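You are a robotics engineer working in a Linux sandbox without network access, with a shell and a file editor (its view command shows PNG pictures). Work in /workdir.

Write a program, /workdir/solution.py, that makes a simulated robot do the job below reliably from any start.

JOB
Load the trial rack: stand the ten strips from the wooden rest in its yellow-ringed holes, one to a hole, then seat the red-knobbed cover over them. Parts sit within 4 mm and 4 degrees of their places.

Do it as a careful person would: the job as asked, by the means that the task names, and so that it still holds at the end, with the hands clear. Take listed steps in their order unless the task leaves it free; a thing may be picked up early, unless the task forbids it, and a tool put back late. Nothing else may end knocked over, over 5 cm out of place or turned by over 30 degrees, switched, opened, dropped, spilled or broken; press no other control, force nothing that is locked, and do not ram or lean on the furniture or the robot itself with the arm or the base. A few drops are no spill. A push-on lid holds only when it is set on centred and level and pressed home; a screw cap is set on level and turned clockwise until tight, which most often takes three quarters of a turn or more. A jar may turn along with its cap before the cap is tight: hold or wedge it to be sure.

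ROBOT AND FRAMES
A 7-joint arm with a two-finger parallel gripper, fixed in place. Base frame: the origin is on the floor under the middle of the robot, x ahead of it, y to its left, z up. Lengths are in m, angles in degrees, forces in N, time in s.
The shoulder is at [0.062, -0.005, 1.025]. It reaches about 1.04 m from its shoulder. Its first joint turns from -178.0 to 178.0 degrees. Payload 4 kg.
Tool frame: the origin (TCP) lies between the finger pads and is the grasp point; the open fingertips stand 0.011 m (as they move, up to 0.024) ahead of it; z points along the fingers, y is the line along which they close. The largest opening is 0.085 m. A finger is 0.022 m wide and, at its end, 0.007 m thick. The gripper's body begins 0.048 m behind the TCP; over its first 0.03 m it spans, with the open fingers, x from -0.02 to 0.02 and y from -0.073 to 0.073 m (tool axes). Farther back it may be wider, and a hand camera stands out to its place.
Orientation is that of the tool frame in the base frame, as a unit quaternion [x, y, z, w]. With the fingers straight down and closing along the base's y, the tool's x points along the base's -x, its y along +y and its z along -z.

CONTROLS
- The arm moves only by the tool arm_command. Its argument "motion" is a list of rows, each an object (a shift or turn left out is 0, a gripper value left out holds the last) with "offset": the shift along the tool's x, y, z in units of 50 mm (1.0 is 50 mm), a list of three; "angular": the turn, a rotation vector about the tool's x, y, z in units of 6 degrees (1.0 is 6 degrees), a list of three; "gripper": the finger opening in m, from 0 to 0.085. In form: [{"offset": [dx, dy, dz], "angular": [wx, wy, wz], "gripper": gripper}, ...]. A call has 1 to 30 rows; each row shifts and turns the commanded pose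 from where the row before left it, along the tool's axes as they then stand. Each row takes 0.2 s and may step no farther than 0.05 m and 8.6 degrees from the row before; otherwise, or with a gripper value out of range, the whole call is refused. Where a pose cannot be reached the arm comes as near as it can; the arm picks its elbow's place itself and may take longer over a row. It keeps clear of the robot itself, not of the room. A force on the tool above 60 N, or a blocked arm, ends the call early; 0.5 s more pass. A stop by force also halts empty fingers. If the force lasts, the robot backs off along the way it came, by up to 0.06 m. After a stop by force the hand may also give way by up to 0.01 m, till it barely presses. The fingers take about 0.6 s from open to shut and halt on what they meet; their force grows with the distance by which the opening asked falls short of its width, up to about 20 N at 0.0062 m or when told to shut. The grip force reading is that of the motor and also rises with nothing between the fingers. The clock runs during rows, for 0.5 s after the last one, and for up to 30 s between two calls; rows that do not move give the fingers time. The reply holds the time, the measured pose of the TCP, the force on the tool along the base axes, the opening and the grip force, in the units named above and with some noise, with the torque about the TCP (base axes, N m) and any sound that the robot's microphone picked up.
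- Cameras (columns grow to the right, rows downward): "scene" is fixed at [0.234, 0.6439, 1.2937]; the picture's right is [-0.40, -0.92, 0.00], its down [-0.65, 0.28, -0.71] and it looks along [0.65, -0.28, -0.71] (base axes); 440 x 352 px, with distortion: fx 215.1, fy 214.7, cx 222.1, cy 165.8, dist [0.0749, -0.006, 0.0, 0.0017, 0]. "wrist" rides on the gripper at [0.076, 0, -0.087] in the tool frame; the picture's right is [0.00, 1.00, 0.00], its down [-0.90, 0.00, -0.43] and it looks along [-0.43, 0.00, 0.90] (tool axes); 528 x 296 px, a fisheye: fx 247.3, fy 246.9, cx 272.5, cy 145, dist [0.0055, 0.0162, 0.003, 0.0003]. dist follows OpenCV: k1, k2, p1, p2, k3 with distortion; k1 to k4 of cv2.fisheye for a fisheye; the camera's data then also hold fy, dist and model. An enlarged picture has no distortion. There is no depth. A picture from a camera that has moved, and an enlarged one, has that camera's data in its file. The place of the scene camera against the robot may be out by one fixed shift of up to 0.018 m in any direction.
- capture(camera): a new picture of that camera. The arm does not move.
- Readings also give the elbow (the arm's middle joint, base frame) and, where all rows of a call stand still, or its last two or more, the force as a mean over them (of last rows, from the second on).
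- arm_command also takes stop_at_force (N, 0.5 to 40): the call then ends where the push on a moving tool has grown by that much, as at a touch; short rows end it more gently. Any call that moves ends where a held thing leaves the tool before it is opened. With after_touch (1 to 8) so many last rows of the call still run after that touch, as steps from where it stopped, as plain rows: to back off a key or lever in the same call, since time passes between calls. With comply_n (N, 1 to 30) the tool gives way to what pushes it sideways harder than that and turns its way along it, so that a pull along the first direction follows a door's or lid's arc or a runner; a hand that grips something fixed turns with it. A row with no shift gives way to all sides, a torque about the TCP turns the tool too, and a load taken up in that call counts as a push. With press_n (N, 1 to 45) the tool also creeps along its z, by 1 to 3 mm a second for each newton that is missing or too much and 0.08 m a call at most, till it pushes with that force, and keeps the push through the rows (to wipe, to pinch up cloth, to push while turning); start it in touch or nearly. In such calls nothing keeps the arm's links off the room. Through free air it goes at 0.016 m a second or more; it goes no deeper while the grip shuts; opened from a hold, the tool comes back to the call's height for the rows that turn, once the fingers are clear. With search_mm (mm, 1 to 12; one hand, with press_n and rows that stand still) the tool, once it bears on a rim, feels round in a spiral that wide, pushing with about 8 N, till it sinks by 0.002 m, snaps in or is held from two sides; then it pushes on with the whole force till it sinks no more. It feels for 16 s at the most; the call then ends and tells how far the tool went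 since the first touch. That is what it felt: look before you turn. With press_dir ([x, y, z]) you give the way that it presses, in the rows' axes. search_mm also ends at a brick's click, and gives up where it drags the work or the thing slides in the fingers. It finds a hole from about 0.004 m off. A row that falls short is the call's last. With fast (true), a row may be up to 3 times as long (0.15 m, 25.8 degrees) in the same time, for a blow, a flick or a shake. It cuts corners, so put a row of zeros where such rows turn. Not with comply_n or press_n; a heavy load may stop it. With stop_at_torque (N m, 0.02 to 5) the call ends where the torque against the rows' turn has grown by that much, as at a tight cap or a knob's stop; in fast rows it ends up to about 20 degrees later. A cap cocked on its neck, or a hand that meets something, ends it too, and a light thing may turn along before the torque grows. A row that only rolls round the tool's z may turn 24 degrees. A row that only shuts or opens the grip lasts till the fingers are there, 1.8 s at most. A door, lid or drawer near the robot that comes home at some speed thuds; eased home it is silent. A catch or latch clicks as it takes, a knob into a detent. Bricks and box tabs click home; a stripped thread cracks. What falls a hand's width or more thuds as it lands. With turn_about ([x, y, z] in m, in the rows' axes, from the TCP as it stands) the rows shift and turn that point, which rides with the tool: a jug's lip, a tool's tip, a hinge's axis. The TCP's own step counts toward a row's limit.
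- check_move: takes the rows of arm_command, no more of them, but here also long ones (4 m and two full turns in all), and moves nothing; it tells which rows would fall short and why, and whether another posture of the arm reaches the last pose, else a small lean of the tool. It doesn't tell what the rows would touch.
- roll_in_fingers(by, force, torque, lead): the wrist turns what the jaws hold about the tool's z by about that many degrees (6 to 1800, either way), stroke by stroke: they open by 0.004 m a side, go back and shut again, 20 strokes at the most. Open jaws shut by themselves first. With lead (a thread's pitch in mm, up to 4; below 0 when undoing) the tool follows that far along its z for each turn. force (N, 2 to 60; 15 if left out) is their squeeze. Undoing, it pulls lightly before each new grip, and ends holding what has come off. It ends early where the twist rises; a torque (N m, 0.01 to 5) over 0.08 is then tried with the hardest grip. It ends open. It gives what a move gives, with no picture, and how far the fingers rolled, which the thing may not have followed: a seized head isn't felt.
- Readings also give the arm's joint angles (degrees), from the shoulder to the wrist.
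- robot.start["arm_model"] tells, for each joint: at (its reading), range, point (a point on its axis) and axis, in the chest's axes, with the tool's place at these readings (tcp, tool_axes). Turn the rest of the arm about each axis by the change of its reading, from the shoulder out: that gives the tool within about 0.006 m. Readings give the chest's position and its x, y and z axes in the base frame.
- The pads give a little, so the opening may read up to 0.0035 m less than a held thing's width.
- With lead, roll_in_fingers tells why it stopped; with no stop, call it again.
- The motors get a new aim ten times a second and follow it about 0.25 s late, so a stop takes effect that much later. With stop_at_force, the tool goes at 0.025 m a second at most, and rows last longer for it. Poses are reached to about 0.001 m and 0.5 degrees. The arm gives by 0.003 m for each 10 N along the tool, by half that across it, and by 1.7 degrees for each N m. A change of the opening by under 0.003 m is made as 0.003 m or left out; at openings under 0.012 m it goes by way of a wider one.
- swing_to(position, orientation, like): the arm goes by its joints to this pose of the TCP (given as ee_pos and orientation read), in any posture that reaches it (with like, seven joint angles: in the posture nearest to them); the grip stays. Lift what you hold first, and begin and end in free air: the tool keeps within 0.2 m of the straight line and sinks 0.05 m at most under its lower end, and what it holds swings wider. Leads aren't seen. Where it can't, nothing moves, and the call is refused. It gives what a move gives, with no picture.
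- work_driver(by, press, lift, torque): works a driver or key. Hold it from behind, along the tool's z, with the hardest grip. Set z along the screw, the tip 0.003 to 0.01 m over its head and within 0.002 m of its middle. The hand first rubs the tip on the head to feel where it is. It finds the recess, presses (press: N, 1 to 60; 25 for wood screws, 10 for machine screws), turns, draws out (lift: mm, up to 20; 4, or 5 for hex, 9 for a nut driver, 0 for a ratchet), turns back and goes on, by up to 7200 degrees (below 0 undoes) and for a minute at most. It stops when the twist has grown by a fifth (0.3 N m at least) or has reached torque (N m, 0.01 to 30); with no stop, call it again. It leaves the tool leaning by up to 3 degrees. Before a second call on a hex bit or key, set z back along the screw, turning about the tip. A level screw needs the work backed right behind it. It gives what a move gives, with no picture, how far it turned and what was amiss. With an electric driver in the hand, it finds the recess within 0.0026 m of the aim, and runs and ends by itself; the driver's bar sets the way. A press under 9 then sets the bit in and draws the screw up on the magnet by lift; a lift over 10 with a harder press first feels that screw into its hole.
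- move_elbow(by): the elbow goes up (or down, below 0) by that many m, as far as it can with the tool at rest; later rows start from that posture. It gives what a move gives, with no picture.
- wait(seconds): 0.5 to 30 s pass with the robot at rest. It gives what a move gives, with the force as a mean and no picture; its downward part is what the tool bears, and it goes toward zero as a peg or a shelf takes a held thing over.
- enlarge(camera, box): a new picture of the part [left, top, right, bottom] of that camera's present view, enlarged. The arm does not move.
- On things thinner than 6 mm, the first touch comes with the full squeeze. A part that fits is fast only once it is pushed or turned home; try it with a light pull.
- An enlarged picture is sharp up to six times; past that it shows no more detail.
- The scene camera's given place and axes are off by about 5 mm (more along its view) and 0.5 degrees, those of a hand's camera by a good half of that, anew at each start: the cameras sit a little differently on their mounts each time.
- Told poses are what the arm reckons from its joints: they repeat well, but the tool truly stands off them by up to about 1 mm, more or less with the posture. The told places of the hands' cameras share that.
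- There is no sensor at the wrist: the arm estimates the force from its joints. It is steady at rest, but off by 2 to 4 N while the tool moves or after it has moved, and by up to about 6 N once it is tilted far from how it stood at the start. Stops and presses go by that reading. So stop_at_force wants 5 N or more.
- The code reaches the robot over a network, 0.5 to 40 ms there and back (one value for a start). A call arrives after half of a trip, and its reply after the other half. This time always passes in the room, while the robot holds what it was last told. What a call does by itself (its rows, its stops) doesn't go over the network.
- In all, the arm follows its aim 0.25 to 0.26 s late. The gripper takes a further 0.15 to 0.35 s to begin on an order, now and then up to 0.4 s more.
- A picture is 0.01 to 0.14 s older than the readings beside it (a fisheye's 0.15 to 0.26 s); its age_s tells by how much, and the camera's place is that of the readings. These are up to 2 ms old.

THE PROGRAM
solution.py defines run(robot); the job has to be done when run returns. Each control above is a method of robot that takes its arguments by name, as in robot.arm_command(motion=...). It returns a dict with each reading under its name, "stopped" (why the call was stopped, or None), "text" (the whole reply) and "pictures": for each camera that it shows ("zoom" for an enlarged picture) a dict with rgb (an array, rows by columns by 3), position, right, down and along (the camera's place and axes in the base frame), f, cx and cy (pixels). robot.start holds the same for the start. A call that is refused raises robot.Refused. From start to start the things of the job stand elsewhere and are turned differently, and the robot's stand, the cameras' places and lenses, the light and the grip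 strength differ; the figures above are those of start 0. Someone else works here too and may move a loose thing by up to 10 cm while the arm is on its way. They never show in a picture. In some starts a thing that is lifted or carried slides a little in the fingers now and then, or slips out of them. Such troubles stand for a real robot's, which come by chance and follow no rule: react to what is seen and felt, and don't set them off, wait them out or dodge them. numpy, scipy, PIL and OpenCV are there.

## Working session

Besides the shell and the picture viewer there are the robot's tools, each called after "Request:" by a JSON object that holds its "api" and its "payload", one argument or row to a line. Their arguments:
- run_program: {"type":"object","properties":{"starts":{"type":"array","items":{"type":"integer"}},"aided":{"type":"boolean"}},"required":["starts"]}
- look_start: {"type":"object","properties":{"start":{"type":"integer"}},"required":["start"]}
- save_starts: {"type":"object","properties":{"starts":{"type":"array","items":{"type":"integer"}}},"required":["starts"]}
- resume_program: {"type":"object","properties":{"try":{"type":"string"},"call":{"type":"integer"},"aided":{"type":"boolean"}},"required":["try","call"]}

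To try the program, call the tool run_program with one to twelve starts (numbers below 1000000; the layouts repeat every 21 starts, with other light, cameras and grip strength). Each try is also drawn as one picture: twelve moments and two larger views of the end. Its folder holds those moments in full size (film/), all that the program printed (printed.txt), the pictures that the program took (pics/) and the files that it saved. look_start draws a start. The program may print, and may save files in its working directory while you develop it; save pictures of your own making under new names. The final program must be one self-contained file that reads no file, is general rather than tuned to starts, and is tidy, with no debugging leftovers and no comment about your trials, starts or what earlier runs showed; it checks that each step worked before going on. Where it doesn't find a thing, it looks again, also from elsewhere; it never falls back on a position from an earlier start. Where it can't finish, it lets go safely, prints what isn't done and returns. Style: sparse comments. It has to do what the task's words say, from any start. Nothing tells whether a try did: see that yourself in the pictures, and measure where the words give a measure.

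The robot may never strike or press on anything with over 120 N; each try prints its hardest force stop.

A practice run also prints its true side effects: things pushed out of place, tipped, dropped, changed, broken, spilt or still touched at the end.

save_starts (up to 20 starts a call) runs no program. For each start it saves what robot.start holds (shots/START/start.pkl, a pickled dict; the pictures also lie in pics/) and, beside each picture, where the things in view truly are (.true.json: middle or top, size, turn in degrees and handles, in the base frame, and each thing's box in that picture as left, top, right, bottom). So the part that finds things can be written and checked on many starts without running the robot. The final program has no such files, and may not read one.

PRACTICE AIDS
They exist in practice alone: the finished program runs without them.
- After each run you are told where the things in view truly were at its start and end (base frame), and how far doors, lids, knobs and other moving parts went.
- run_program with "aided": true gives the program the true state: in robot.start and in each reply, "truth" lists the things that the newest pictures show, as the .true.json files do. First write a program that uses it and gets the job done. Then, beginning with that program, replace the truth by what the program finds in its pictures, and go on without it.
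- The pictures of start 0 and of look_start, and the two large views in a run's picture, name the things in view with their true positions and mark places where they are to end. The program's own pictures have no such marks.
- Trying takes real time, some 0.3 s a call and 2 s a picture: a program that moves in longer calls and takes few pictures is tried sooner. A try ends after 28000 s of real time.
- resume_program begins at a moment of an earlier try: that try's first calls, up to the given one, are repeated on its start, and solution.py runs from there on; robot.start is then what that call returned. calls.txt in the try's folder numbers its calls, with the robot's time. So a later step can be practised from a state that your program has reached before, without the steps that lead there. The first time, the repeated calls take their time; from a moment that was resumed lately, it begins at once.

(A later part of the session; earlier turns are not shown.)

```bash
cd /workdir && cat src/b_vision.py
```

```text
# The things of the job, each about its own middle.
TABLE = 0.75
RACK_TOP = TABLE + 0.050
RACK_HALF = np.array([0.100, 0.080])
RINGS = np.array([[0.0032 + 0.02575 * i, y, 0] for y in (0, 0.039) for i in range(-2, 3)])
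RING_RADIUS = 0.00525
REST_TOP = TABLE + 0.008
REST_SIZE = (0.150, 0.170)
RAIL_TOP = TABLE + 0.028
LENGTH, WIDTH, THICKNESS = 0.064, 0.005, 0.002
OUTLINE_LENGTH = 0.0646
HOLE_DEPTH = 0.043
COVER_HALF = np.array([0.1044, 0.0844])
COVER_WALL = 0.040
COVER_OVERLAP = 0.008
KNOB_RISE = 0.025
KNOB_WIDTH = 0.024


class Place:
    """Where a level thing stands and how it is turned."""

    def __init__(self, x, y, z, heading):
        self.centre, self.heading = np.array([x, y, z]), heading

    def __call__(self, local):
        return self.centre + np.asarray(local) @ spin(self.heading).T

    @property
    def values(self):
        return np.r_[self.centre, self.heading]


def lattice(xs, ys):
    return np.stack(np.meshgrid(xs, ys, [0.0], indexing='ij'), -1)[:, :, 0]


def around(centre, half, pitch):
    ticks = np.arange(-half, half + pitch / 2, pitch)
    return centre + lattice(ticks, ticks)


def disc(radius, size):
    return (np.hypot(*np.ogrid[-size:size + 1, -size:size + 1]) <= radius).astype(np.float32)


def mean_over(image, mask):
    return cv2.filter2D(image, -1, mask / mask.sum())


def peaks(score, apart, count):
    found = np.argwhere((score == ndimage.maximum_filter(score, apart)) & (score > 0))
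    return found[np.argsort(-score[tuple(found.T)])[:count]]


def yellowness(rgb):
    r, g, b = np.moveaxis(rgb, -1, 0)
    return np.minimum(2 * g - r - b, r - b) / (rgb.max(-1) + 25)


def find_rings(view, centre, half):
    """The ring pattern within that square. Its heading may be out by a half turn."""
    points = around(np.r_[centre[:2], RACK_TOP], half, MM)
    yellow = np.nan_to_num(view.sample(yellowness(view.rgb), points))
    score = mean_over(yellow, disc(6.5, 14)) - mean_over(yellow, disc(14, 14) - disc(10, 14))
    spots = points[tuple(peaks(score, 15, 30).T)]
    score = ndimage.maximum_filter(score, 5)
    best, found = 0.04, None
    for a in spots:
        for b in spots[np.abs(np.linalg.norm(spots - a, axis=1) - 0.052) < 0.005]:
            turned = RINGS @ spin(heading_of(b - a)).T
            for ring in turned:
                middle = (a + b) / 2 - ring
                index = ((middle + turned - points[0, 0])[:, :2] / MM).T
                value = np.sort(ndimage.map_coordinates(score, index, order=1))[1:7].mean()
                if value > best:
                    best, found = value, Place(*middle, heading_of(b - a))
    return found


def ring_arcs(view, centre):
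    """Round a ring, by direction: how yellow it is there and how far its band lies from centre."""
    ways = np.array([level(a) for a in range(0, 360, 10)])
    radii = np.arange(2.4, 8.5, 0.15) * MM
    r, g, b = np.moveaxis(view.sample(view.rgb, centre + ways[:, None] * radii[:, None]), -1, 0)
    yellow = np.nan_to_num((r + g) / 2 - b)
    yellow -= np.percentile(yellow, 25)
    strength = ndimage.uniform_filter1d(yellow, 7).max(1)
    band = np.clip(yellow - 0.5 * strength[:, None], 0, None) + 1e-6
    return ways, strength, band @ radii / band.sum(1)


def ring_centre(view, centre):
    for _ in range(4):
        ways, strength, radius = ring_arcs(view, centre)
        seen = strength > max(0.65 * np.percentile(strength, 75), 10)
        if seen.sum() < 20:
            return None
        terms = np.c_[ways[:, :2], np.ones(len(ways))]
        for _ in range(2):
            fit = np.linalg.lstsq(terms[seen], radius[seen], rcond=None)[0]
            error = np.abs(terms @ fit - radius)
            seen &= error < max(3 * np.median(error[seen]), 0.1 * MM)
        centre = centre + np.r_[fit[:2], 0]
    return centre if abs(fit[2] - RING_RADIUS) < 0.5 * MM and np.median(error) < 0.25 * MM else None


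def sight_rings(view, rack, reach=0.005):
    """The rings that show near their expected places: their numbers and pixels."""
    rings = rack(RINGS)
    bands = (rings[:, None] + RING_RADIUS * np.array([level(a) for a in range(0, 360, 30)])).reshape(-1, 3)
    shifts = around(np.zeros(3), reach, MM).reshape(-1, 3)
    yellow = np.nan_to_num(view.sample(yellowness(view.rgb), bands + shifts[:, None]))
    centres = [ring_centre(view, p) for p in rings + shifts[yellow.sum(1).argmax()]]
    which = [i for i, c in enumerate(centres) if c is not None]
    return which, view.project(np.array([centres[i] for i in which]).reshape(-1, 3))


def calibrate(views, rack):
    """The camera's mount and the rack's place, from views of the rings out of different directions."""
    sightings = [(view.picture, *sight_rings(view, rack, 0.016)) for view in views]
    sightings = [s for s in sightings if len(s[1]) >= 6]
    if len(sightings) < len(views):
        return None
    slack = np.r_[[0.6 * MM] * 3, [np.radians(0.15)] * 3]

    def misfit(x):
        mount, rings, slips = x[:6], Place(*x[6:10])(RINGS), x[10:].reshape(-1, 6)
        pixels = [(View(picture, mount + slip * slack).project(rings[which]) - uv).ravel() / 0.1
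                  for (picture, which, uv), slip in zip(sightings, slips)]
        return np.concatenate([*pixels, slips.ravel(), mount / [0.003, 0.003, 0.006, 0.006, 0.006, 0.006],
                               [(x[8] - RACK_TOP) / (0.7 * MM)]])

    fit = least_squares(misfit, np.r_[np.zeros(6), rack.values, np.zeros(6 * len(sightings))], x_scale='jac')
    return (fit.x[:6], Place(*fit.x[6:10])) if fit.cost < 150 else None


def woodness(rgb):
    r, g, b = np.moveaxis(rgb, -1, 0)
    return (r - b) / (r + 10)


def find_rest(view, centre, half):
    """The wooden board nearest in size to the rest. Its heading is along the strips, either way."""
    points = around(np.r_[centre[:2], REST_TOP], half, 2 * MM)
    wood = (np.nan_to_num(view.sample(woodness(view.rgb), points)) > 0.35).astype(np.uint8)
    for step, size in ((cv2.MORPH_OPEN, 1), (cv2.MORPH_CLOSE, 6), (cv2.MORPH_OPEN, 4)):
        wood = cv2.morphologyEx(wood, step, disc(size, size).astype(np.uint8))
    best, found = 0.07, None
    for outline in cv2.findContours(wood, cv2.RETR_EXTERNAL, cv2.CHAIN_APPROX_SIMPLE)[0]:
        (x, y), sides, angle = cv2.minAreaRect(outline[..., ::-1].copy())
        misfit = np.abs(np.sort(sides) * 2 * MM - REST_SIZE).sum()
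        misfit += 0.1 * (1 - cv2.contourArea(outline) / max(np.prod(sides), 1))
        if misfit < best:
            best = misfit
            found = Place(*(points[0, 0] + [2 * MM * x, 2 * MM * y, 0]), angle + 90 * (sides[1] > sides[0]))
    return found


def find_strips(view, rest):
    """Strips that lie on the rest, as places at their top faces."""
    points = around(np.r_[rest.centre[:2], RAIL_TOP + THICKNESS], 0.125, MM)
    wood = np.clip(np.nan_to_num(view.sample(woodness(view.rgb), points)), 0.1, 0.45)
    headings = rest.heading + np.arange(-90, 90, 3)
    scores = []
    for heading in headings:
        s, t, _ = np.abs(np.moveaxis(around(np.zeros(3), 32, 1) @ spin(heading), -1, 0))
        flanks = ((s < 31) & (t > 3.5) & (t < 6.5)).astype(np.float32)
        scores.append(mean_over(wood, flanks) - mean_over(wood, ((s < 31) & (t < 2)).astype(np.float32)))
    scores = np.array(scores)
    strips = []
    for i, j in peaks(scores.max(0) - 0.17, 9, 60):
        if all(strip_distance(points[i, j], other) > 0.005 for other in strips):
            strip = fit_strip(view, Place(*points[i, j], headings[scores[:, i, j].argmax()]), 0.012)
            if strip and all(strip_distance(strip.centre, other) > 0.003 for other in strips):
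                strips.append(strip)
    return strips


def strip_distance(point, strip):
    s, t, _ = np.abs((point - strip.centre) @ spin(strip.heading))
    return np.hypot(max(s - LENGTH / 2, 0), t)


def fit_strip(view, strip, reach):
    """The strip near that place, by its outline against the wood; None if there is none."""
    wood = np.clip(woodness(view.rgb), 0.05, 0.5)
    band = np.arange(0.15, 1.6, 0.3) * MM

    def contrast(rim, outward, shifts):
        inner, outer = (np.nan_to_num(view.sample(wood, strip(shifts + (rim + outward * k * band[:, None, None])
                                                               .reshape(-1, 3)))) for k in (-1, 1))
        return (outer - inner).mean(1)

    sides = lattice(np.arange(-0.028, 0.029, 0.002), [-WIDTH / 2, WIDTH / 2]).reshape(-1, 3)
    ends = lattice([-LENGTH / 2, LENGTH / 2], np.linspace(-1.5 * MM, 1.5 * MM, 5)).reshape(-1, 3)
    for across, turn, along in ((reach, 4, reach), (0.8 * MM, 1, 1.5 * MM)):
        offsets, turns = np.linspace(-across, across, 25), np.linspace(-turn, turn, 9)
        scores = np.array([contrast(sides @ spin(a).T, np.sign(sides) * [0, 1, 0], lattice([0], offsets)[0, :, None])
                           for a in turns])
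        i, j = np.unravel_index(scores.argmax(), scores.shape)
        strip = Place(*strip([0, offsets[j], 0]), strip.heading + turns[i])
        offsets = np.linspace(-along, along, 41)
        tips = contrast(ends, np.sign(ends) * [1, 0, 0], lattice(offsets, [0]))
        strip = Place(*strip([offsets[tips.argmax()], 0, 0]), strip.heading)
    return strip if scores.max() > 0.1 and tips.max() > 0.05 else None


def track_rack(view, rack):
    """The rack as this view has it, if its rings show about where they were; else None."""
    which, uv = sight_rings(view, rack)
    if len(which) < 2:
        return None
    expected = np.r_[rack.centre[:2], RACK_TOP, rack.heading]

    def misfit(x):
        pixels = view.project(Place(*x)(RINGS)[which]) - uv
        return np.r_[pixels.ravel() / 0.25, (x - expected) / [0.01, 0.01, 0.002, 1.0]]

    fit = least_squares(misfit, rack.values, x_scale='jac', loss='soft_l1')
    return Place(*fit.x) if fit.cost < 10 + 3 * len(which) else None


class Held:
    """A strip between the pads, in tool axes: the held end of its face, and the way along it."""

    def __init__(self, end, along):
        self.end, self.along = end, unit(along)
        self.normal = unit(np.cross([0, 1, 0], self.along))
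        self.axes = np.column_stack([self.along, np.cross(self.normal, self.along), self.normal])
        self.tip = self([LENGTH, 0, -THICKNESS / 2])
        self.lean = np.degrees(np.arctan2(self.along[2], self.along[0]))

    def __call__(self, local):
        return self.end + np.asarray(local) @ self.axes.T


def pairs(s, t):
    return np.stack(np.broadcast_arrays(s, t), -1)


class Edges:
    """How clear an edge is, from 0 to 1, on a flat patch that holds a strip. Places are in mm."""

    def __init__(self, view, to_base, along, across):
        self.corner = np.array([along[0], across[0]])
        patch = view.sample(view.rgb, to_base(lattice(np.arange(*along, 0.1), np.arange(*across, 0.1)) * MM))
        slopes = [ndimage.gaussian_filter(patch, (2.5, 2.5, 0), order) for order in ((1, 0, 0), (0, 1, 0))]
        self.slopes = np.nan_to_num(np.stack(slopes, -1) / (np.median(np.nan_to_num(patch)) + 12))

    def __call__(self, points, normals):
        index = np.rint((points - self.corner) * 10).astype(int)
        i, j = np.moveaxis(np.clip(index, 0, np.array(self.slopes.shape[:2]) - 1), -1, 0)
        slope = np.linalg.norm((self.slopes[i, j] * np.asarray(normals)[..., None, :]).sum(-1), axis=-1)
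        return slope / (slope + 0.03)

    def centre_line(self, s, near, far, widths=(4.9,)):
        """The line between the two clearest long edges, within near of the axis at s[0] and far at s[-1]."""
        a, b, width = (x.ravel()[:, None] for x in np.meshgrid(np.arange(-near, near, 0.1),
                                                                np.arange(-far, far, 0.1), widths))
        middle = a + (b - a) * (s - s[0]) / (s[-1] - s[0])
        lanes = [self(pairs(s, middle + k * width), [0, 1]).mean(1) for k in (-0.5, 0.5, -0.25, 0, 0.25)]
        score = np.mean(lanes[:2], 0) - 0.5 * np.mean(lanes[2:], 0)
        return np.poly1d(np.polyfit(s, middle[score.argmax()], 1)), score.max()

    def crossings(self, s, line):
        return np.median(self(pairs(s[:, None], line(s)[:, None] + np.linspace(-1.5, 1.5, 9)), [1, 0]), 1)


def highest_between(s, values, low, high):
    """For each s, the highest value from s + low to s + high."""
    offset = s - s[:, None]
    return np.where((offset > low) & (offset < high), values, 0).max(1)


def measure_held(view, pose, held):
    """The strip as it now lies between the pads; None if it does not show."""
    p, R = pose
    edges = Edges(view, lambda local: p + held(local) @ R.T, (-12, 80), (-8, 8))
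    line, clear = edges.centre_line(np.arange(20, 58.0), 2.5, 4)
    s = np.arange(-10, 78, 0.1)
    crossings = edges.crossings(s, line)
    ends = np.where(s < 9, crossings - highest_between(s, crossings, 0.9, 18), -1)
    arc, eye = (np.array([level(a)[:2] for a in angles]) for angles in (range(-60, 61, 15), range(0, 360, 30)))
    axis = pairs(s, line(s))[:, None]
    tips = (edges(axis + [-2.5, 0] + 2.5 * arc, arc).mean(1)
            + 0.7 * edges(axis + [-4.3, 0] + [1.15, 0.85] * eye, eye).mean(1))
    tips = np.where(s > 45, tips - highest_between(s, crossings, -16, -6.5), -1)
    print('      held: sides %.2f end %.2f tip %.2f' % (clear, ends.max(), tips.max()), np.round([line(0), line(64), s[ends.argmax()], s[tips.argmax()] - 64], 2))  # DEV
    if clear < 0.2 or ends.max() < 0.08 or tips.max() < 0.3:
        return None
    lens = (view.origin - p) @ R
    rays = unit(held(np.array([[at, line(at), 0] for at in s[[ends.argmax(), tips.argmax()]]]) * MM) - lens)

    def moved(x):
        along = unit(held.axes @ [1, x[3], x[4]])
        return Held(held(x[:3]) + 0.006 * (held.along - along), along)

    def misfit(x):
        off = np.cross(moved(x)([[0, 0, 0], [OUTLINE_LENGTH, 0, 0]]) - lens, rays)
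        return np.r_[off.ravel() / (0.15 * MM), x[2] / (0.5 * MM), x[4] / 0.03]

    return moved(least_squares(misfit, np.zeros(5), x_scale='jac').x)


def stands_in(view, hole):
    """Whether a strip rises from that hole, upright and as high as a seated one."""
    across = unit(np.cross(UP, hole - view.origin))
    edges = Edges(view, lambda local: hole + local @ [UP, across, np.cross(UP, across)], (0, 36), (-9, 9))
    line, clear = edges.centre_line(np.arange(4, 18, 0.5), 2, 3.5, (4.0, 4.5, 5.0))
    s = np.arange(4, 34, 0.1)
    crossings = edges.crossings(s, line)
    tops = crossings - highest_between(s, crossings, -10, -2.5)
    top = s[np.where(s > 12, tops, -1).argmax()]
    print('      stub: sides %.2f top %.2f at %.1f' % (clear, tops[s > 12].max(), top), np.round([line(0), line(21)], 1))  # DEV
    return clear > 0.42 and tops[s > 12].max() > 0.35 and abs(top * MM - (LENGTH - HOLE_DEPTH)) < 0.005


def border(half, count=24):
    """Points along the sides of a rectangle, and the way out at each."""
    ticks = np.linspace(-0.92, 0.92, count)
    points = [pairs(sign, ticks)[:, ::order] for sign in (-1, 1) for order in (1, -1)]
    points = np.pad(np.vstack(points), ((0, 0), (0, 1)))
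    return points * np.r_[half, 0], np.trunc(points)


def outline_contrast(view, place, half, gaps=(0.0015, 0.004)):
    """How much darker it is just inside that rectangle than just outside."""
    points, outward = border(half)
    steps = outward * np.array(gaps)[:, None, None]
    outer, inner = (view.sample(view.grey, place(points + sign * steps)).mean(0) for sign in (1, -1))
    return np.clip(np.nan_to_num((outer - inner) / (outer + inner + 20)), -0.3, 0.3).mean()


def turned_round(rack):
    return Place(*rack(2 * RINGS.mean(0)), rack.heading + 180)


def fit_outline(view, place, half, rise=0.5 * MM):
    """Fit a dark rectangle's top edge; rise is how sure its height is. None if too little of it shows."""
    points, outward = border(half)
    start = place.values
    for reach in (0.007, 0.003):
        steps = np.arange(-reach, reach, 0.2 * MM)
        samples = place(points[:, None] + outward[:, None] * steps[:, None])
        grey = view.sample(view.grey, samples)
        slope = np.nan_to_num(ndimage.gaussian_filter1d(grey, 3, order=1) / (grey.mean(1, keepdims=True) + 10))
        seen = slope.max(1) > 0.02
        rays = samples[np.arange(len(points)), slope.argmax(1)] - view.origin

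        def misfit(x):
            hits = view.origin + rays * ((x[2] - view.origin[2]) / rays[:, 2:])
            off = (((hits - x[:3]) @ spin(x[3]) - points) * outward).sum(1)
            return np.r_[off[seen] / (0.5 * MM), (x - start) / [0.02, 0.02, rise / 3, 10]]

        fit = least_squares(misfit, place.values, x_scale='jac', loss='cauchy')
        place = Place(*fit.x)
    close = np.zeros(len(points), bool)
    close[seen] = np.abs(fit.fun[:-4]) < 1.6
    sides = close.reshape(4, -1).sum(1)
    print('      outline', sides, np.round((place.values - start) * [1e3, 1e3, 1e3, 1], 1))  # DEV
    return place if (sides >= 5).sum() >= 3 and close.sum() >= 30 else None


def find_cover(view, centre, half, rim=TABLE + COVER_WALL):
    """A red knob in the middle of a dark rectangle; the place is at the height of the rim."""
    points = around(np.r_[centre[:2], rim + 0.7 * KNOB_RISE], half, 2 * MM)
    r, g, b = np.moveaxis(view.rgb, -1, 0)
    red = np.nan_to_num(view.sample(np.clip((r - np.maximum(g, b)) / (r + 15), 0, 0.45), points))
    score = mean_over(red, disc(5.5, 14)) - mean_over(red, disc(14, 14) - disc(10, 14))
    best, found = 0.02, None
    for knob in points[tuple(peaks(score - 0.15, 15, 5).T)]:
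        for heading in range(0, 180, 2):
            place = Place(*knob[:2], rim, heading)
            contrast = outline_contrast(view, place, COVER_HALF, (0.004, 0.007, 0.010))
            if contrast > best:
                best, found = contrast, place
    return found
```

```bash
cd /workdir && cat src/c_task.py && cat src/z_dev.py
```

```text
CARRY_HEIGHT = TABLE + 0.22
CLEAR_HEIGHT = TABLE + 0.34
WIDE, NARROW = 0.085, 0.013
SEATED_RIM = RACK_TOP - COVER_OVERLAP + COVER_WALL


def square(centre, half):
    return around(centre, half, 2 * half).reshape(-1, 3)


def strip_grasp(strip, lean):
    """The pads astride the strip's rear end, short of the rail."""
    R = attitude(strip.heading, lean)
    inset = 0.011 - 0.009 / np.tan(np.radians(lean))
    return strip([inset - LENGTH / 2, 0, -0.010]) - R @ PAD_HEEL, R


def knob_grasp(cover, heading, lean):
    R = attitude(heading, lean)
    p = cover([0, 0, 0.016]) - R @ [0, 0, 0.016]
    return p + UP * (cover.centre[2] + 0.005 - (p + R @ PAD_HEEL)[2]), R


def carried(pose, source, target):
    """The tool's pose when what it holds has gone from source to target."""
    turn = spin(target.heading - source.heading)
    return target.centre + turn @ (pose[0] - source.centre), turn @ pose[1]


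class Job:
    def __init__(self, robot):
        self.arm = Arm(robot)
        self.eye = Eye(self.arm)
        self.kinematics = self.arm.kinematics
        scene = View(robot.start['pictures']['scene'])
        sight = scene.axes[:, 2]
        self.bearing = self.kinematics.bearing(scene.origin + sight * min((TABLE - scene.origin[2]) / sight[2], 1.5))
        self.rack = self.rest = self.cover = self.approach = None
        self.strips, self.filled, self.covered = [], set(), False

    def require(self, done, failure):
        if not done:
            raise Trouble(failure)

    # Looking.

    def search(self, finder, name):
        """Look over the table from one bearing after another."""
        for offset in (0, 25, -25, 55, -55, 90, -90, 130, -130):
            bearing = self.bearing + offset
            p = np.r_[self.kinematics.shoulder[:2], CLEAR_HEIGHT + 0.03] + 0.47 * level(bearing)
            if self.arm.travel(p, attitude(bearing, 33), CLEAR_HEIGHT):
                view = self.eye.wide()
                self.rest = self.rest or find_rest(view, view.origin, 0.5)
                self.cover = self.cover or find_cover(view, view.origin, 0.5)
                found = finder(view, view.origin, 0.5)
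                if found:
                    return found
        raise Trouble(f'the {name} is not to be seen')

    def look_down(self, point, distance, half, height=CARRY_HEIGHT):
        poses = [looking_at(point, self.kinematics.bearing(point), lean, distance) for lean in (25, 30, 35, 15, 5)]
        pose = poses[np.minimum(self.kinematics.margin(poses), 5).argmax()]
        self.arm.travel(*pose, height)
        return self.eye.close(square(point, half))

    def find_rack(self):
        for attempt in range(4):
            if attempt or not self.rack:
                self.rack = self.search(find_rings, 'rack')
            view = self.look_down(self.rack(RINGS.mean(0)), 0.28, 0.13)
            rack = find_rings(view, self.rack.centre, 0.2)
            if rack:
                rack = max(rack, turned_round(rack), key=lambda r: outline_contrast(view, r, RACK_HALF, (0.004, 0.008)))
                rack = track_rack(view, rack)
            if rack and outline_contrast(view, rack, RACK_HALF, (0.004, 0.008)) > 0.08:
                self.rack, self.bearing = rack, self.kinematics.bearing(rack.centre)
                check('rack', rack)  # DEV
                return view
        raise Trouble('the rings of the rack do not show')

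    def find_rest(self):
        for attempt in range(4):
            if attempt or not self.rest:
                self.rest = self.search(find_rest, 'wooden rest')
            for _ in range(2):
                view = self.look_down(self.rest.centre + 0.02 * UP, 0.28, 0.13)
                aim, self.rest = self.rest, find_rest(view, self.rest.centre, 0.2)
                if not self.rest:
                    break
                if np.linalg.norm(self.rest.centre - aim.centre) < 0.025:
                    self.strips = find_strips(view, self.rest)
                    check('rest', self.rest, len(self.strips))  # DEV
                    return
        raise Trouble('the wooden rest does not show')

    def find_cover(self):
        for attempt in range(4):
            if attempt or not self.cover:
                self.cover = self.search(find_cover, 'cover')
            for _ in range(2):
                aim, self.cover = self.cover, self.sight_cover(self.cover)
                if not self.cover:
                    break
                if np.linalg.norm(self.cover.centre - aim.centre) < 0.025:
                    check('cover', self.cover)  # DEV
                    return
        raise Trouble('the cover does not show')

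    def sight_cover(self, expected):
        view = self.look_down(expected.centre, 0.29, 0.135, CLEAR_HEIGHT)
        cover = find_cover(view, expected.centre, 0.15, expected.centre[2])
        return cover and fit_outline(view, cover, COVER_HALF, 0.02)

    def calibrate(self):
        for _ in range(3):
            views = [self.find_rack()]
            self.rest = self.rest or self.search(find_rest, 'wooden rest')
            self.choose_approach()
            rings = self.rack(RINGS)
            for heading, lean in ((self.bearing - 0.4 * wrap(self.approach - self.bearing), 20), (self.approach, -25)):
                self.arm.travel(*looking_at(rings.mean(0), heading, lean, 0.22), CARRY_HEIGHT)
                views.append(self.eye.close(rings, 22))
            result = calibrate(views, self.rack)
            if result:
                self.eye.mount, self.rack = result
                note('mount', np.round(self.eye.mount * [1e3, 1e3, 1e3, 57.3, 57.3, 57.3], 2))  # DEV
                check('rack', self.rack)  # DEV
                return
        raise Trouble('the views of the rack do not agree')

    # The strips.

    def choose_approach(self):
        """The side of the rack on which the hand stays while it holds a strip upright."""
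        side = np.sign(wrap(self.kinematics.bearing(self.rest.centre) - self.bearing))
        headings = self.bearing + side * np.array([110, 120, 100, 130, 90, 145, 75, 160])
        corners = self.rack(RINGS[[0, 4, 5, 9]]) + 0.05 * UP
        margins = self.kinematics.margin([(p, attitude(h, lean)) for h in headings for p in corners for lean in (-45, -58)])
        self.approach = headings[np.minimum(margins.reshape(len(headings), -1).min(1), 12).argmax()]
        note('approach', round(self.approach - self.bearing), np.round(margins.reshape(len(headings), -1).min(1)))  # DEV

    def next_hole(self):
        """The free hole farthest from the hand, so that the hand never passes over a standing strip."""
        return min(set(range(len(RINGS))) - self.filled, key=lambda i: self.rack(RINGS[i]) @ level(self.approach))

    def next_strip(self):
        """The strip that can be taken with the steepest lean, headed away from the hand."""
        options = []
        for strip in self.strips:
            bearing = self.kinematics.bearing(strip.centre)
            outward = Place(*strip.centre, bearing + wrap(strip.heading - bearing, 180))
            options += [(strip, outward, lean) for lean in (45, 42, 39, 36, 33, 30, 27)]
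        poses = [strip_grasp(outward, lean) for _, outward, lean in options]
        margins = np.minimum(self.kinematics.margin(poses), self.kinematics.margin([(p + 0.04 * UP, R) for p, R in poses]))
        self.require(margins.max() > 3, 'the strips are out of reach')
        strip, outward, lean = max((o for o, m in zip(options, margins) if m > 3),
                                   key=lambda o: o[2] + np.linalg.norm(o[0].centre - self.kinematics.shoulder))
        self.strips.remove(strip)
        return outward, lean

    def holds_strip(self):
        return 0.0012 < self.arm.gap < 0.008

    def take_strip(self, expected, lean):
        arm = self.arm
        p, R = strip_grasp(expected, lean)
        if not arm.travel(p + 0.035 * UP, R, CARRY_HEIGHT, grip=NARROW):
            return None
        strip = fit_strip(self.eye.close(expected([[-0.042, 0, 0], [0.042, 0, 0]])), expected, 0.006)
        check('strip', strip, lean)  # DEV
        if not strip or np.linalg.norm(strip.centre - expected.centre) > 0.005:
            return None
        p, R = strip_grasp(strip, lean)
        if not (arm.move(p + 0.022 * UP, R) and arm.feel([(p + 0.003 * UP, 0.005), (p, 0.0015)], 12)):
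            return None
        arm.grip(0)
        if not self.holds_strip():
            arm.grip(NARROW)
            return None
        p, R = arm.pose
        end = (strip([-LENGTH / 2, 0, 0]) - p) @ R
        arm.rise_to(p[2] + 0.03, step=0.01)
        return Held(end * [1, 0, 1], level(strip.heading) @ R * [1, 0, 1])

    def upright(self, held, tip):
        R = attitude(self.approach, held.lean - 90)
        return tip - R @ held.tip, R

    def insertion_depth(self, p, R):
        """How far the tool may go down from this pose, at which the tip is level with the plate."""
        corner = p + R @ CAMERA_CORNER
        beside = np.any(np.abs((corner - self.rack.centre) @ spin(self.rack.heading))[:2] > RACK_HALF + 0.03)
        floor = RAIL_TOP + 0.008 if beside else RACK_TOP + 0.006
        return min((p + R @ PAD_TOE)[2] - RACK_TOP - 0.0025, corner[2] - floor, HOLE_DEPTH - 0.0005)

    def aim(self, held, number):
        """Over the hole, measure the strip and the rings in one picture; None for what does not show."""
        p, R = self.arm.pose
        hole = self.rack(RINGS[number])
        rings = [ring for ring in self.rack(RINGS) if np.linalg.norm(ring - hole) < 0.03]
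        view = self.eye.close([*(p + held([[-0.010, 0, 0], [0.075, 0, 0]]) @ R.T), *rings], 16)
        return measure_held(view, (p, R), held), track_rack(view, self.rack)

    def insert(self, held, number, dodge):
        """Lower the strip into its hole and let it go. At a touch the strip stays in the hand."""
        arm = self.arm
        hole = self.rack(RINGS[number])
        p, R = self.upright(held, hole + spin(self.approach) @ dodge)
        depth = self.insertion_depth(p, R)
        if not arm.move(p + 0.005 * UP, R, step=0.008, settle=2):
            return False
        if not arm.feel([(p - 0.004 * UP, 0.001), (p - (depth - 0.003) * UP, 0.004), (p - depth * UP, 0.0015)], 9):
            note('   touch at', round((p - arm.p)[2] / MM, 1), arm.reading['wrist_force'])  # DEV
            if p[2] - arm.p[2] < 0.004 or not self.holds_strip():
                return False
            if not arm.feel([(p - depth * UP, 0.002)], 12) and p[2] - arm.p[2] < min(depth, 0.038) - 0.004:
                return False
        note('   released at', round((p - arm.pose[0])[2] / MM, 1))  # DEV
        arm.grip(NARROW)
        arm.move(arm.p + 0.055 * UP, step=0.012, settle=SETTLE)
        return True

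    def stand(self, held):
        """Bring the held strip to the next hole. Tells whether it was let go there."""
        arm = self.arm
        dodges = [(0, 0, 0), (0, 0, 0), (1.3, 0, 0), (-1.3, 0, 0), (0, 0.9, 0), (0, -0.9, 0)]
        away = True
        for _ in range(12):
            number = self.next_hole()
            pose = self.upright(held, self.rack(RINGS[number]) + 0.026 * UP)
            if away:
                arm.travel(*pose, CARRY_HEIGHT)
            else:
                arm.rise_to(pose[0][2], step=0.008)
                arm.move(*pose, settle=SETTLE)
            if not self.holds_strip():
                return False
            measured, rack = self.aim(held, number)
            away = rack is None
            if away:
                self.find_rack()
                self.choose_approach()
                continue
            self.rack = rack
            if not measured:
                continue
            drift, held = np.linalg.norm(measured.tip - held.tip), measured
            check('held', held, arm.pose, self.rack(RINGS[number]))  # DEV
            if drift > 0.004:
                continue
            if self.insert(held, number, np.array(dodges.pop(0)) * MM):
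                if self.stands(number):
                    self.filled.add(number)
                return True
            if not dodges:
                break
        raise Trouble('a strip does not go into its hole')

    def stands(self, number):
        for shift in (0, 0.012, -0.024):
            if shift:
                self.arm.move(self.arm.p + shift * level(self.approach + 90), settle=SETTLE)
            view = self.eye.close(square(self.rack(RINGS[number]) + 0.01 * UP, 0.022), 10)
            if stands_in(view, (track_rack(view, self.rack) or self.rack)(RINGS[number])):
                return True
        return False

    def load_strips(self):
        for _ in range(2 * len(RINGS)):
            if not self.strips:
                self.arm.rise_to(CARRY_HEIGHT, grip=WIDE)
                self.find_rest()
                self.require(self.strips, 'no strip is left on the rest')
            held = self.take_strip(*self.next_strip())
            if not held:
                self.strips = []
            elif not self.stand(held):
                note('LOST', self.arm.pose[0])  # DEV
                self.strips = []
            if len(self.filled) == len(RINGS):
                return
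        raise Trouble('the strips do not stay in the hand')

    # The cover.

    def cover_route(self, source, target):
        """Places of the cover: up, back toward the robot and so clear of what stands behind it, across, and over target."""
        height = max(source.centre[2] + 0.02, RACK_TOP + 0.045 + COVER_WALL)
        back = [place.centre[:2] - 0.05 * level(self.kinematics.bearing(place.centre))[:2] for place in (source, target)]
        spots = [source.centre[:2], back[0], np.mean(back, 0), back[1], target.centre[:2]]
        headings = [source.heading] * 3 + [target.heading] * 2
        return [Place(*spot, height, heading) for spot, heading in zip(spots, headings)]

    def take_cover(self, target):
        """Grip the knob so that the hand also reaches the target, which is returned as the cover will be turned."""
        arm, cover = self.arm, self.cover
        here, there = (self.kinematics.bearing(place.centre) for place in (cover, target))
        twist = wrap(target.heading - cover.heading - (there - here), 180)
        target = Place(*target.centre, cover.heading + there - here + twist)
        route = [cover, *self.cover_route(cover, target), target]
        grips = [(here - share * twist, lean) for lean in (15, 22, 30) for share in (0.5, 0.25, 0)]
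        margins = self.kinematics.margin([carried(knob_grasp(cover, *grip), cover, place) for grip in grips for place in route])
        grip = grips[np.minimum(margins.reshape(len(grips), -1).min(1), 6).argmax()]
        note('cover grip', round(twist), np.round([grip[0] - here, grip[1]]), np.round(margins.reshape(len(grips), -1).min(1)))  # DEV
        p, R = knob_grasp(cover, *grip)
        if not arm.move(p + 0.06 * UP, R, grip=0.05, settle=SETTLE):
            return None
        cover = fit_outline(self.eye.wide(), cover, COVER_HALF)
        check('cover', cover)  # DEV
        if not cover or np.linalg.norm(cover.centre - self.cover.centre) > 0.006:
            return None
        p, R = knob_grasp(cover, *grip)
        if not (arm.move(p + 0.03 * UP) and arm.feel([(p, 0.004)], 12)):
            return None
        arm.grip(0)
        if not self.holds_cover():
            arm.grip(0.05)
            return None
        self.cover = cover
        return target

    def holds_cover(self):
        return abs(self.arm.gap - KNOB_WIDTH) < 0.005

    def move_cover(self, place, step=0.025, settle=1):
        pose = carried((self.arm.p, self.arm.R), self.cover, place)
        self.cover = place
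        return self.arm.move(*pose, step=step, turn=5, settle=settle) and self.holds_cover()

    def lower_cover(self, target):
        """Measure the cover in the hand and lower it until it bears. Tells whether that was at the target's height."""
        arm = self.arm
        for rise in (self.cover.centre[2] - target.centre[2], COVER_OVERLAP + 0.008):
            if not self.move_cover(Place(*(target.centre + rise * UP), target.heading), 0.012, SETTLE):
                return False
            self.cover = fit_outline(self.eye.wide(), self.cover, COVER_HALF, 0.01) or self.cover
            check('cover', self.cover)  # DEV
        self.move_cover(Place(*(target.centre + (COVER_OVERLAP + 0.004) * UP), target.heading), 0.012, 2)
        start = arm.p
        arm.feel([(start - (COVER_OVERLAP + 0.011) * UP, 0.0015)], 12)
        self.cover = Place(*(self.cover.centre + arm.pose[0] - start), self.cover.heading)
        note('   cover bears at', round((self.cover.centre - target.centre)[2] / MM, 1), arm.reading['wrist_force'])  # DEV
        return self.cover.centre[2] < target.centre[2] + 0.003

    def carry_cover(self, target):
        return all(self.move_cover(place) for place in self.cover_route(self.cover, target)) and self.lower_cover(target)

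    def release_cover(self):
        self.arm.grip(0.05)
        self.arm.move(self.arm.p + 0.05 * UP, step=0.012)
        self.arm.rise_to(CARRY_HEIGHT, grip=WIDE)

    def seat_cover(self):
        self.arm.rise_to(CARRY_HEIGHT, grip=WIDE)
        for _ in range(4):
            self.find_rack()
            self.find_cover()
            home = self.cover
            seat = self.take_cover(Place(*self.rack.centre[:2], SEATED_RIM, self.rack.heading))
            if not seat:
                self.arm.rise_to(CLEAR_HEIGHT, grip=WIDE)
                continue
            if self.carry_cover(seat):
                self.release_cover()
                self.cover = self.sight_cover(seat) or seat
                check('cover', self.cover, np.round((self.cover.centre - seat.centre) / MM, 1))  # DEV
                off = self.cover.centre - seat.centre
                self.covered = abs(off[2]) < 0.003 and np.linalg.norm(off[:2]) < 0.005
                if self.covered:
                    return
                home = self.take_cover(home)
            if self.holds_cover():
                self.carry_cover(home)
            self.release_cover()
            self.arm.rise_to(CLEAR_HEIGHT)
        raise Trouble('the cover does not seat')


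def run(robot):
    job = Job(robot)
    try:
        job.calibrate()
        job.load_strips()
        job.seat_cover()
    except Trouble as trouble:
        print(f'Not done: {trouble}. {len(job.filled)} of {len(RINGS)} strips stand; the cover is not seated.')
    job.arm.rise_to(CARRY_HEIGHT)


import pickle, builtins, traceback, time
_S = {'log': [], 'truth': None, 'n': 0, 'robot': None, 'clock': 0}
np.set_printoptions(precision=2, suppress=True, linewidth=200)
def note(*a):
    _S['log'].append(f"{_S['clock']:6.1f} " + ' '.join(str(x) for x in a))
def print(*a):
    note(*a)
    if not str(a[0]).startswith('   '): builtins.print(*a)
def _near(name, p):
    T = [t for t in (_S['truth'] or []) if t['name'] == name]
    return min(T, key=lambda t: np.linalg.norm(np.array(t['centre'])[:2] - p[:2]) + 0.3 * abs(t['centre'][2] - p[2])) if T else None
def check(kind, thing, *a):
    if thing is None: return note(kind, 'NONE', *a)
    if kind == 'held':
        (p, R), hole = a; mid = p + R @ thing([0.032, 0, -0.001]); t = _near('test strip', mid)
        F = spin(heading_of(R[:, 0]))
        return note('held lean %.1f' % thing.lean, 'tip-hole', (p + R @ thing.tip - hole) @ F / MM, t and ('err', (mid - t['centre']) @ F / MM, t['tilt']))
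    name, dz, dy = {'rack': ('trial rack', 0.025, 0), 'rest': ('wooden rest', -0.006, 90), 'cover': ('trial cover', 0.0075, 0), 'strip': ('test strip', 0.001, 0)}[kind]
    t = _near(name, thing.centre)
    note(kind, np.round(thing.centre / MM), round(thing.heading, 1), *a, t and ('err', (thing.centre - t['centre'] - dz * UP) / MM, round(wrap(thing.heading - t['yaw'] - dy, 180), 1), t['tilt']))
_run = run
def run(robot):
    known = {}
    def wrapper(name):
        f = getattr(robot, name)
        def g(**k):
            r = f(**k); _S['n'] += 1; _S['clock'] = r.get('clock', _S['clock'])
            if name in ('capture', 'enlarge'):
                _S['truth'] = r.get('truth'); fr = traceback.extract_stack(limit=6); tag = [x.name for x in fr if x.name not in ('g', 'close', 'wide', 'look_down')][-1]
                pic = dict(r['pictures']['zoom' if name == 'enlarge' else k['camera']]); job = _S.get('job')
                pic['rgb'] = cv2.imencode('.png', np.asarray(pic['rgb'], np.uint8))[1]
                pickle.dump(dict(picture=pic, truth=_S['truth'], pose=job.arm.pose, mount=job.eye.mount, rack=job.rack and job.rack.values, args=_S.get('args')), open(f"v{_S['n']:03d}_{tag}.pkl", 'wb'))
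                for t in _S['truth'] or []:
                    if t['name'] in ('trial rack', 'wooden rest', 'trial cover'):
                        o = known.get(t['name'])
                        if o and np.linalg.norm(np.subtract(o['centre'], t['centre'])) > 0.0025 and not (t['name'] == 'trial cover' and t['centre'][2] > 0.79): note('MOVED', t['name'], o['centre'], o['yaw'], t['centre'], t['yaw'])
                        known[t['name']] = t
                note(f"  [{_S['n']} {tag}]")
            elif 'sound' in r['text'] or 'heard' in r['text']: note('SOUND', [l for l in r['text'].split('\n') if 'sound' in l or 'heard' in l])
            return r
        setattr(robot, name, g)
    for n in ('capture', 'enlarge', 'arm_command', 'swing_to'): wrapper(n)
    oi = Job.__init__
    def init(self, r): oi(self, r); _S['job'] = self
    Job.__init__ = init
    oa = Job.aim
    def aim(self, held, number): _S['args'] = (held.end, held.along, number); return oa(self, held, number)
    Job.aim = aim
    try: _run(robot)
    except Exception: note(traceback.format_exc()); raise
    finally:
        j = _S.get('job'); note('END filled', j and len(j.filled), 'covered', j and j.covered)
        open('log.txt', 'w').write('\n'.join(_S['log']) + '\n')
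```

```bash
cd /workdir && ls runs | tail -5; cat runs/014_start1/log.txt; cat runs/014_start1/printed.txt
```

```text
012_start7
013_start10
013_start7
014_start1
014_start12
  10.1   [4 search]
  14.3   [7 find_rack]
  14.3 rack [691. 109. 802.] 102.6 ('err', array([-0.74, -1.65,  2.04]), np.float64(0.6), 0)
  19.4   [11 search]
  19.4 approach -110 [  42.   49.   31.   40.   17.   30. -156.   21.]
  24.9   [14 calibrate]
  36.0   [18 calibrate]
  36.0 mount [-1.99 -0.79  2.33  0.04  0.05  0.11]
  36.0 rack [692. 111. 800.] 102.5 ('err', array([-0.17,  0.4 ,  0.07]), np.float64(0.5), 0)
  44.0   [22 find_rest]
  44.0 rest [ 700. -118.  758.] 171.6 10 ('err', array([-0.35, -0.6 , -0.  ]), -0.4, 0)
  50.2   [26 take_strip]
  50.2 strip [ 742. -179.  780.] -10.4 45 ('err', array([-0.57,  1.2 ,  0.  ]), np.float64(-0.4), 0)
  66.6   [34 aim]
  66.6       held: sides 0.72 end 0.55 tip 0.97 [-0.3 -0.3  0.1  0.8]
  66.6 held lean 44.8 tip-hole [-1.3  -0.76 26.2 ] ('err', array([ 0.04, -0.47,  0.18]), 90)
  73.2    released at 42.0
  76.7   [39 stands]
  76.7       stub: sides 0.67 top 0.77 at 20.0 [0.6 0.6]
  85.2   [43 take_strip]
  85.2 strip [ 751. -124.  780.] -5.7 45 ('err', array([-0.65,  0.21,  0.  ]), np.float64(0.3), 0)
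 100.2   [51 aim]
 100.2       held: sides 0.52 end 0.55 tip 0.78 [ 0.02 -1.01 -0.3   0.6 ]
 100.2 held lean 44.5 tip-hole [ 0.33 -1.45 26.34] ('err', array([-0.15, -0.73, -0.24]), 90)
 104.9    stopped: stopped in row 12: the force on the tool changed by as much as was asked; the commanded pose now lies on the row's line, as far along as the tool got clock: 104.9 ee_pos: [0.641, 0.1394, 0.8706] orientation: [-0.593, 0.706, 0.247, 0.297] wr
 104.9    touch at 0.7 [3.1, 2.5, 1.3]
 107.9   [56 aim]
 107.9       held: sides 0.51 end 0.57 tip 0.71 [ 0.36 -0.16 -0.3   1.3 ]
 107.9 held lean 43.0 tip-hole [ 2.35 -0.42 27.  ] ('err', array([ 0.3 , -0.55, -0.2 ]), 88)
 112.5    stopped: stopped in row 12: the force on the tool changed by as much as was asked; the commanded pose now lies on the row's line, as far along as the tool got clock: 112.5 ee_pos: [0.6402, 0.1382, 0.8699] orientation: [-0.588, 0.703, 0.257, 0.306] w
 112.5    touch at 0.1 [1.8, 3.2, 0.9]
 115.6   [61 aim]
 115.6       held: sides 0.51 end 0.52 tip 0.84 [-0.42  0.28 -0.4   1.1 ]
 115.6 held lean 41.6 tip-hole [ 1.27 -0.14 26.51] ('err', array([ 0.22, -0.87,  0.33]), 88)
 122.2    released at 42.1
 125.4   [66 stands]
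 125.4       stub: sides 0.70 top 0.75 at 19.5 [0. 0.]
 133.6   [70 take_strip]
 133.6 strip [ 745. -151.  780.] -7.9 45 ('err', array([-0.41,  1.35,  0.  ]), np.float64(0.1), 0)
 149.6   [78 aim]
 149.6       held: sides 0.73 end 0.56 tip 1.21 [-0.2 -0.2  0.2  0.6]
 149.6 held lean 45.2 tip-hole [-0.58  0.31 25.89] ('err', array([-0.13, -0.04, -0.35]), 90)
 156.2    released at 42.1
 159.9   [83 stands]
 159.9       stub: sides 0.61 top 0.79 at 19.9 [-0.4 -0.4]
 168.2   [87 take_strip]
 168.2 strip [757. -68. 780.] -9.4 45 ('err', array([-0.73,  1.14,  0.  ]), np.float64(-0.4), 0)
 183.8   [95 aim]
 183.8       held: sides 0.53 end 0.56 tip 0.96 [ 0.26 -0.26  0.8   1.5 ]
 183.8 held lean 44.7 tip-hole [-0.35 -0.37 25.08] ('err', array([ 0.37, -0.38, -0.21]), 90)
 190.5    released at 41.6
 193.9   [100 stands]
 193.9       stub: sides 0.65 top 0.67 at 20.1 [-0.1  0. ]
 202.3   [104 take_strip]
 202.3 strip [752. -95. 780.] -4.9 45 ('err', array([-0.82,  0.72,  0.  ]), np.float64(0.1), 0)
 215.8   [112 aim]
 215.8       held: sides 0.75 end 0.55 tip 1.04 [ 0.32 -0.38  0.6   1.3 ]
 215.8 held lean 45.1 tip-hole [-0.42 -0.11 25.62] ('err', array([ 0.06, -0.81,  0.48]), 90)
 222.4    released at 41.8
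 225.8   [117 stands]
 225.8       stub: sides 0.60 top 0.79 at 20.0 [0. 0.]
 236.5   [121 take_strip]
 236.5 strip [ 640. -165.  780.] -4.7 45 ('err', array([-0.04,  1.29,  0.  ]), np.float64(0.3), 0)
 250.2   [129 aim]
 250.2       held: sides 0.55 end 0.53 tip 0.84 [ 0.68 -0.53  0.3   1.2 ]
 250.2 held lean 44.8 tip-hole [ 0.38 -0.32 25.32] ('err', array([-0.04,  0.39,  0.24]), 90)
 256.8    released at 42.1
 260.6   [134 stands]
 260.6       stub: sides 0.62 top 0.77 at 20.1 [-0.7 -0.6]
 269.2   [138 take_strip]
 269.2 strip [660. -54. 780.] -5.9 45 ('err', array([-0.47,  0.51,  0.  ]), np.float64(0.1), 0)
 285.0   [146 aim]
 285.0       held: sides 0.72 end 0.57 tip 0.90 [-0.2 -0.2  0.3  1. ]
 285.0 held lean 45.0 tip-hole [ 0.48  0.12 26.3 ] ('err', array([-0.43, -0.5 , -0.12]), 90)
 291.6    released at 41.7
 295.4   [151 stands]
 295.4       stub: sides 0.63 top 0.82 at 20.1 [0.3 0.3]
 304.1   [155 take_strip]
 304.1 strip [ 646. -137.  780.] -10.4 45 ('err', array([-0.36,  0.82,  0.  ]), np.float64(0.6), 0)
 320.5   [163 aim]
 320.5       held: sides 0.54 end 0.54 tip 0.83 [ 0.46 -0.06  0.7   1.  ]
 320.5 held lean 45.3 tip-hole [-0.25 -0.5  25.24] ('err', array([-0.28, -0.53,  0.08]), 90)
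 327.1    released at 41.6
 330.9   [168 stands]
 330.9       stub: sides 0.61 top 0.74 at 19.7 [-0.3 -0.3]
 339.4   [172 take_strip]
 339.4 strip [654. -82. 780.] -8.9 45 ('err', array([-0.17,  1.39,  0.  ]), np.float64(0.1), 0)
 355.2   [180 aim]
 355.2       held: sides 0.69 end 0.53 tip 0.89 [ 0.26 -0.26  0.8   1.2 ]
 355.2 held lean 45.2 tip-hole [-0.45  0.11 25.79] ('err', array([ 0.06, -0.67, -0.61]), 90)
 361.8    released at 42.1
 365.2   [185 stands]
 365.2       stub: sides 0.66 top 0.75 at 19.9 [ 0.  -0.1]
 373.9   [189 take_strip]
 373.9 strip [ 647. -109.  780.] -8.4 45 ('err', array([-0.73,  0.98,  0.  ]), np.float64(0.6), 0)
 389.9   [197 aim]
 389.9       held: sides 0.59 end 0.53 tip 0.91 [-0.15 -0.32  0.6   1.2 ]
 389.9 held lean 45.2 tip-hole [-0.77 -0.19 25.43] ('err', array([ 0.14, -0.97,  0.26]), 90)
 396.6    released at 42.2
 400.0   [202 stands]
 400.0       stub: sides 0.65 top 0.78 at 20.0 [-0.6 -0.7]
 407.2   [206 find_rack]
 407.2 rack [692. 111. 800.] 102.5 ('err', array([-0.12,  0.31,  0.14]), np.float64(0.5), 0)
 412.8   [210 sight_cover]
 412.8       outline [23 23 23 24] [-0.3 -0.7  0.2  1.8]
 412.8 cover [605. 370. 790.] 97.8 ('err', array([-0.74, -0.04,  0.67]), np.float64(-0.2), 0)
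 412.8 cover grip 29 [-14.  15.] [58. 58. 58. 49. 49. 50. 40. 40. 41.]
 414.8   [212 take_cover]
 414.8       outline [15 23 22 14] [ 0.8  0.4 -0.7 -0. ]
 414.8 cover [606. 370. 789.] 97.7 ('err', array([ 0.02,  0.34, -0.03]), np.float64(-0.3), 0)
 428.6   [222 lower_cover]
 428.6       outline [ 7 21 24  2] [-0.3 -0.5 -0.8  0.3]
 428.6 cover [692. 111. 884.] 102.8 ('err', array([-0.4 ,  0.85, -1.31]), np.float64(-0.2), 0)
 430.7   [224 lower_cover]
 430.7       outline [ 9 17 23  0] [ 0.5  1.4 -0.9 -0.2]
 430.7 cover [692. 113. 847.] 102.3 ('err', array([ 0.42,  1.71, -2.42]), np.float64(0.3), 0)
 435.0    cover bears at -1.9 [-1.8, 1.3, 4.9]
 445.1   [233 sight_cover]
 445.1       outline [16 19 22 24] [-0.8  1.2  0.1 -3.8]
 445.1 cover [691. 111. 832.] 102.2 [-0.8 -0.8  0.1] ('err', array([-0.91,  0.53,  0.63]), np.float64(0.2), 0)
 445.1 END filled 10 covered True
```

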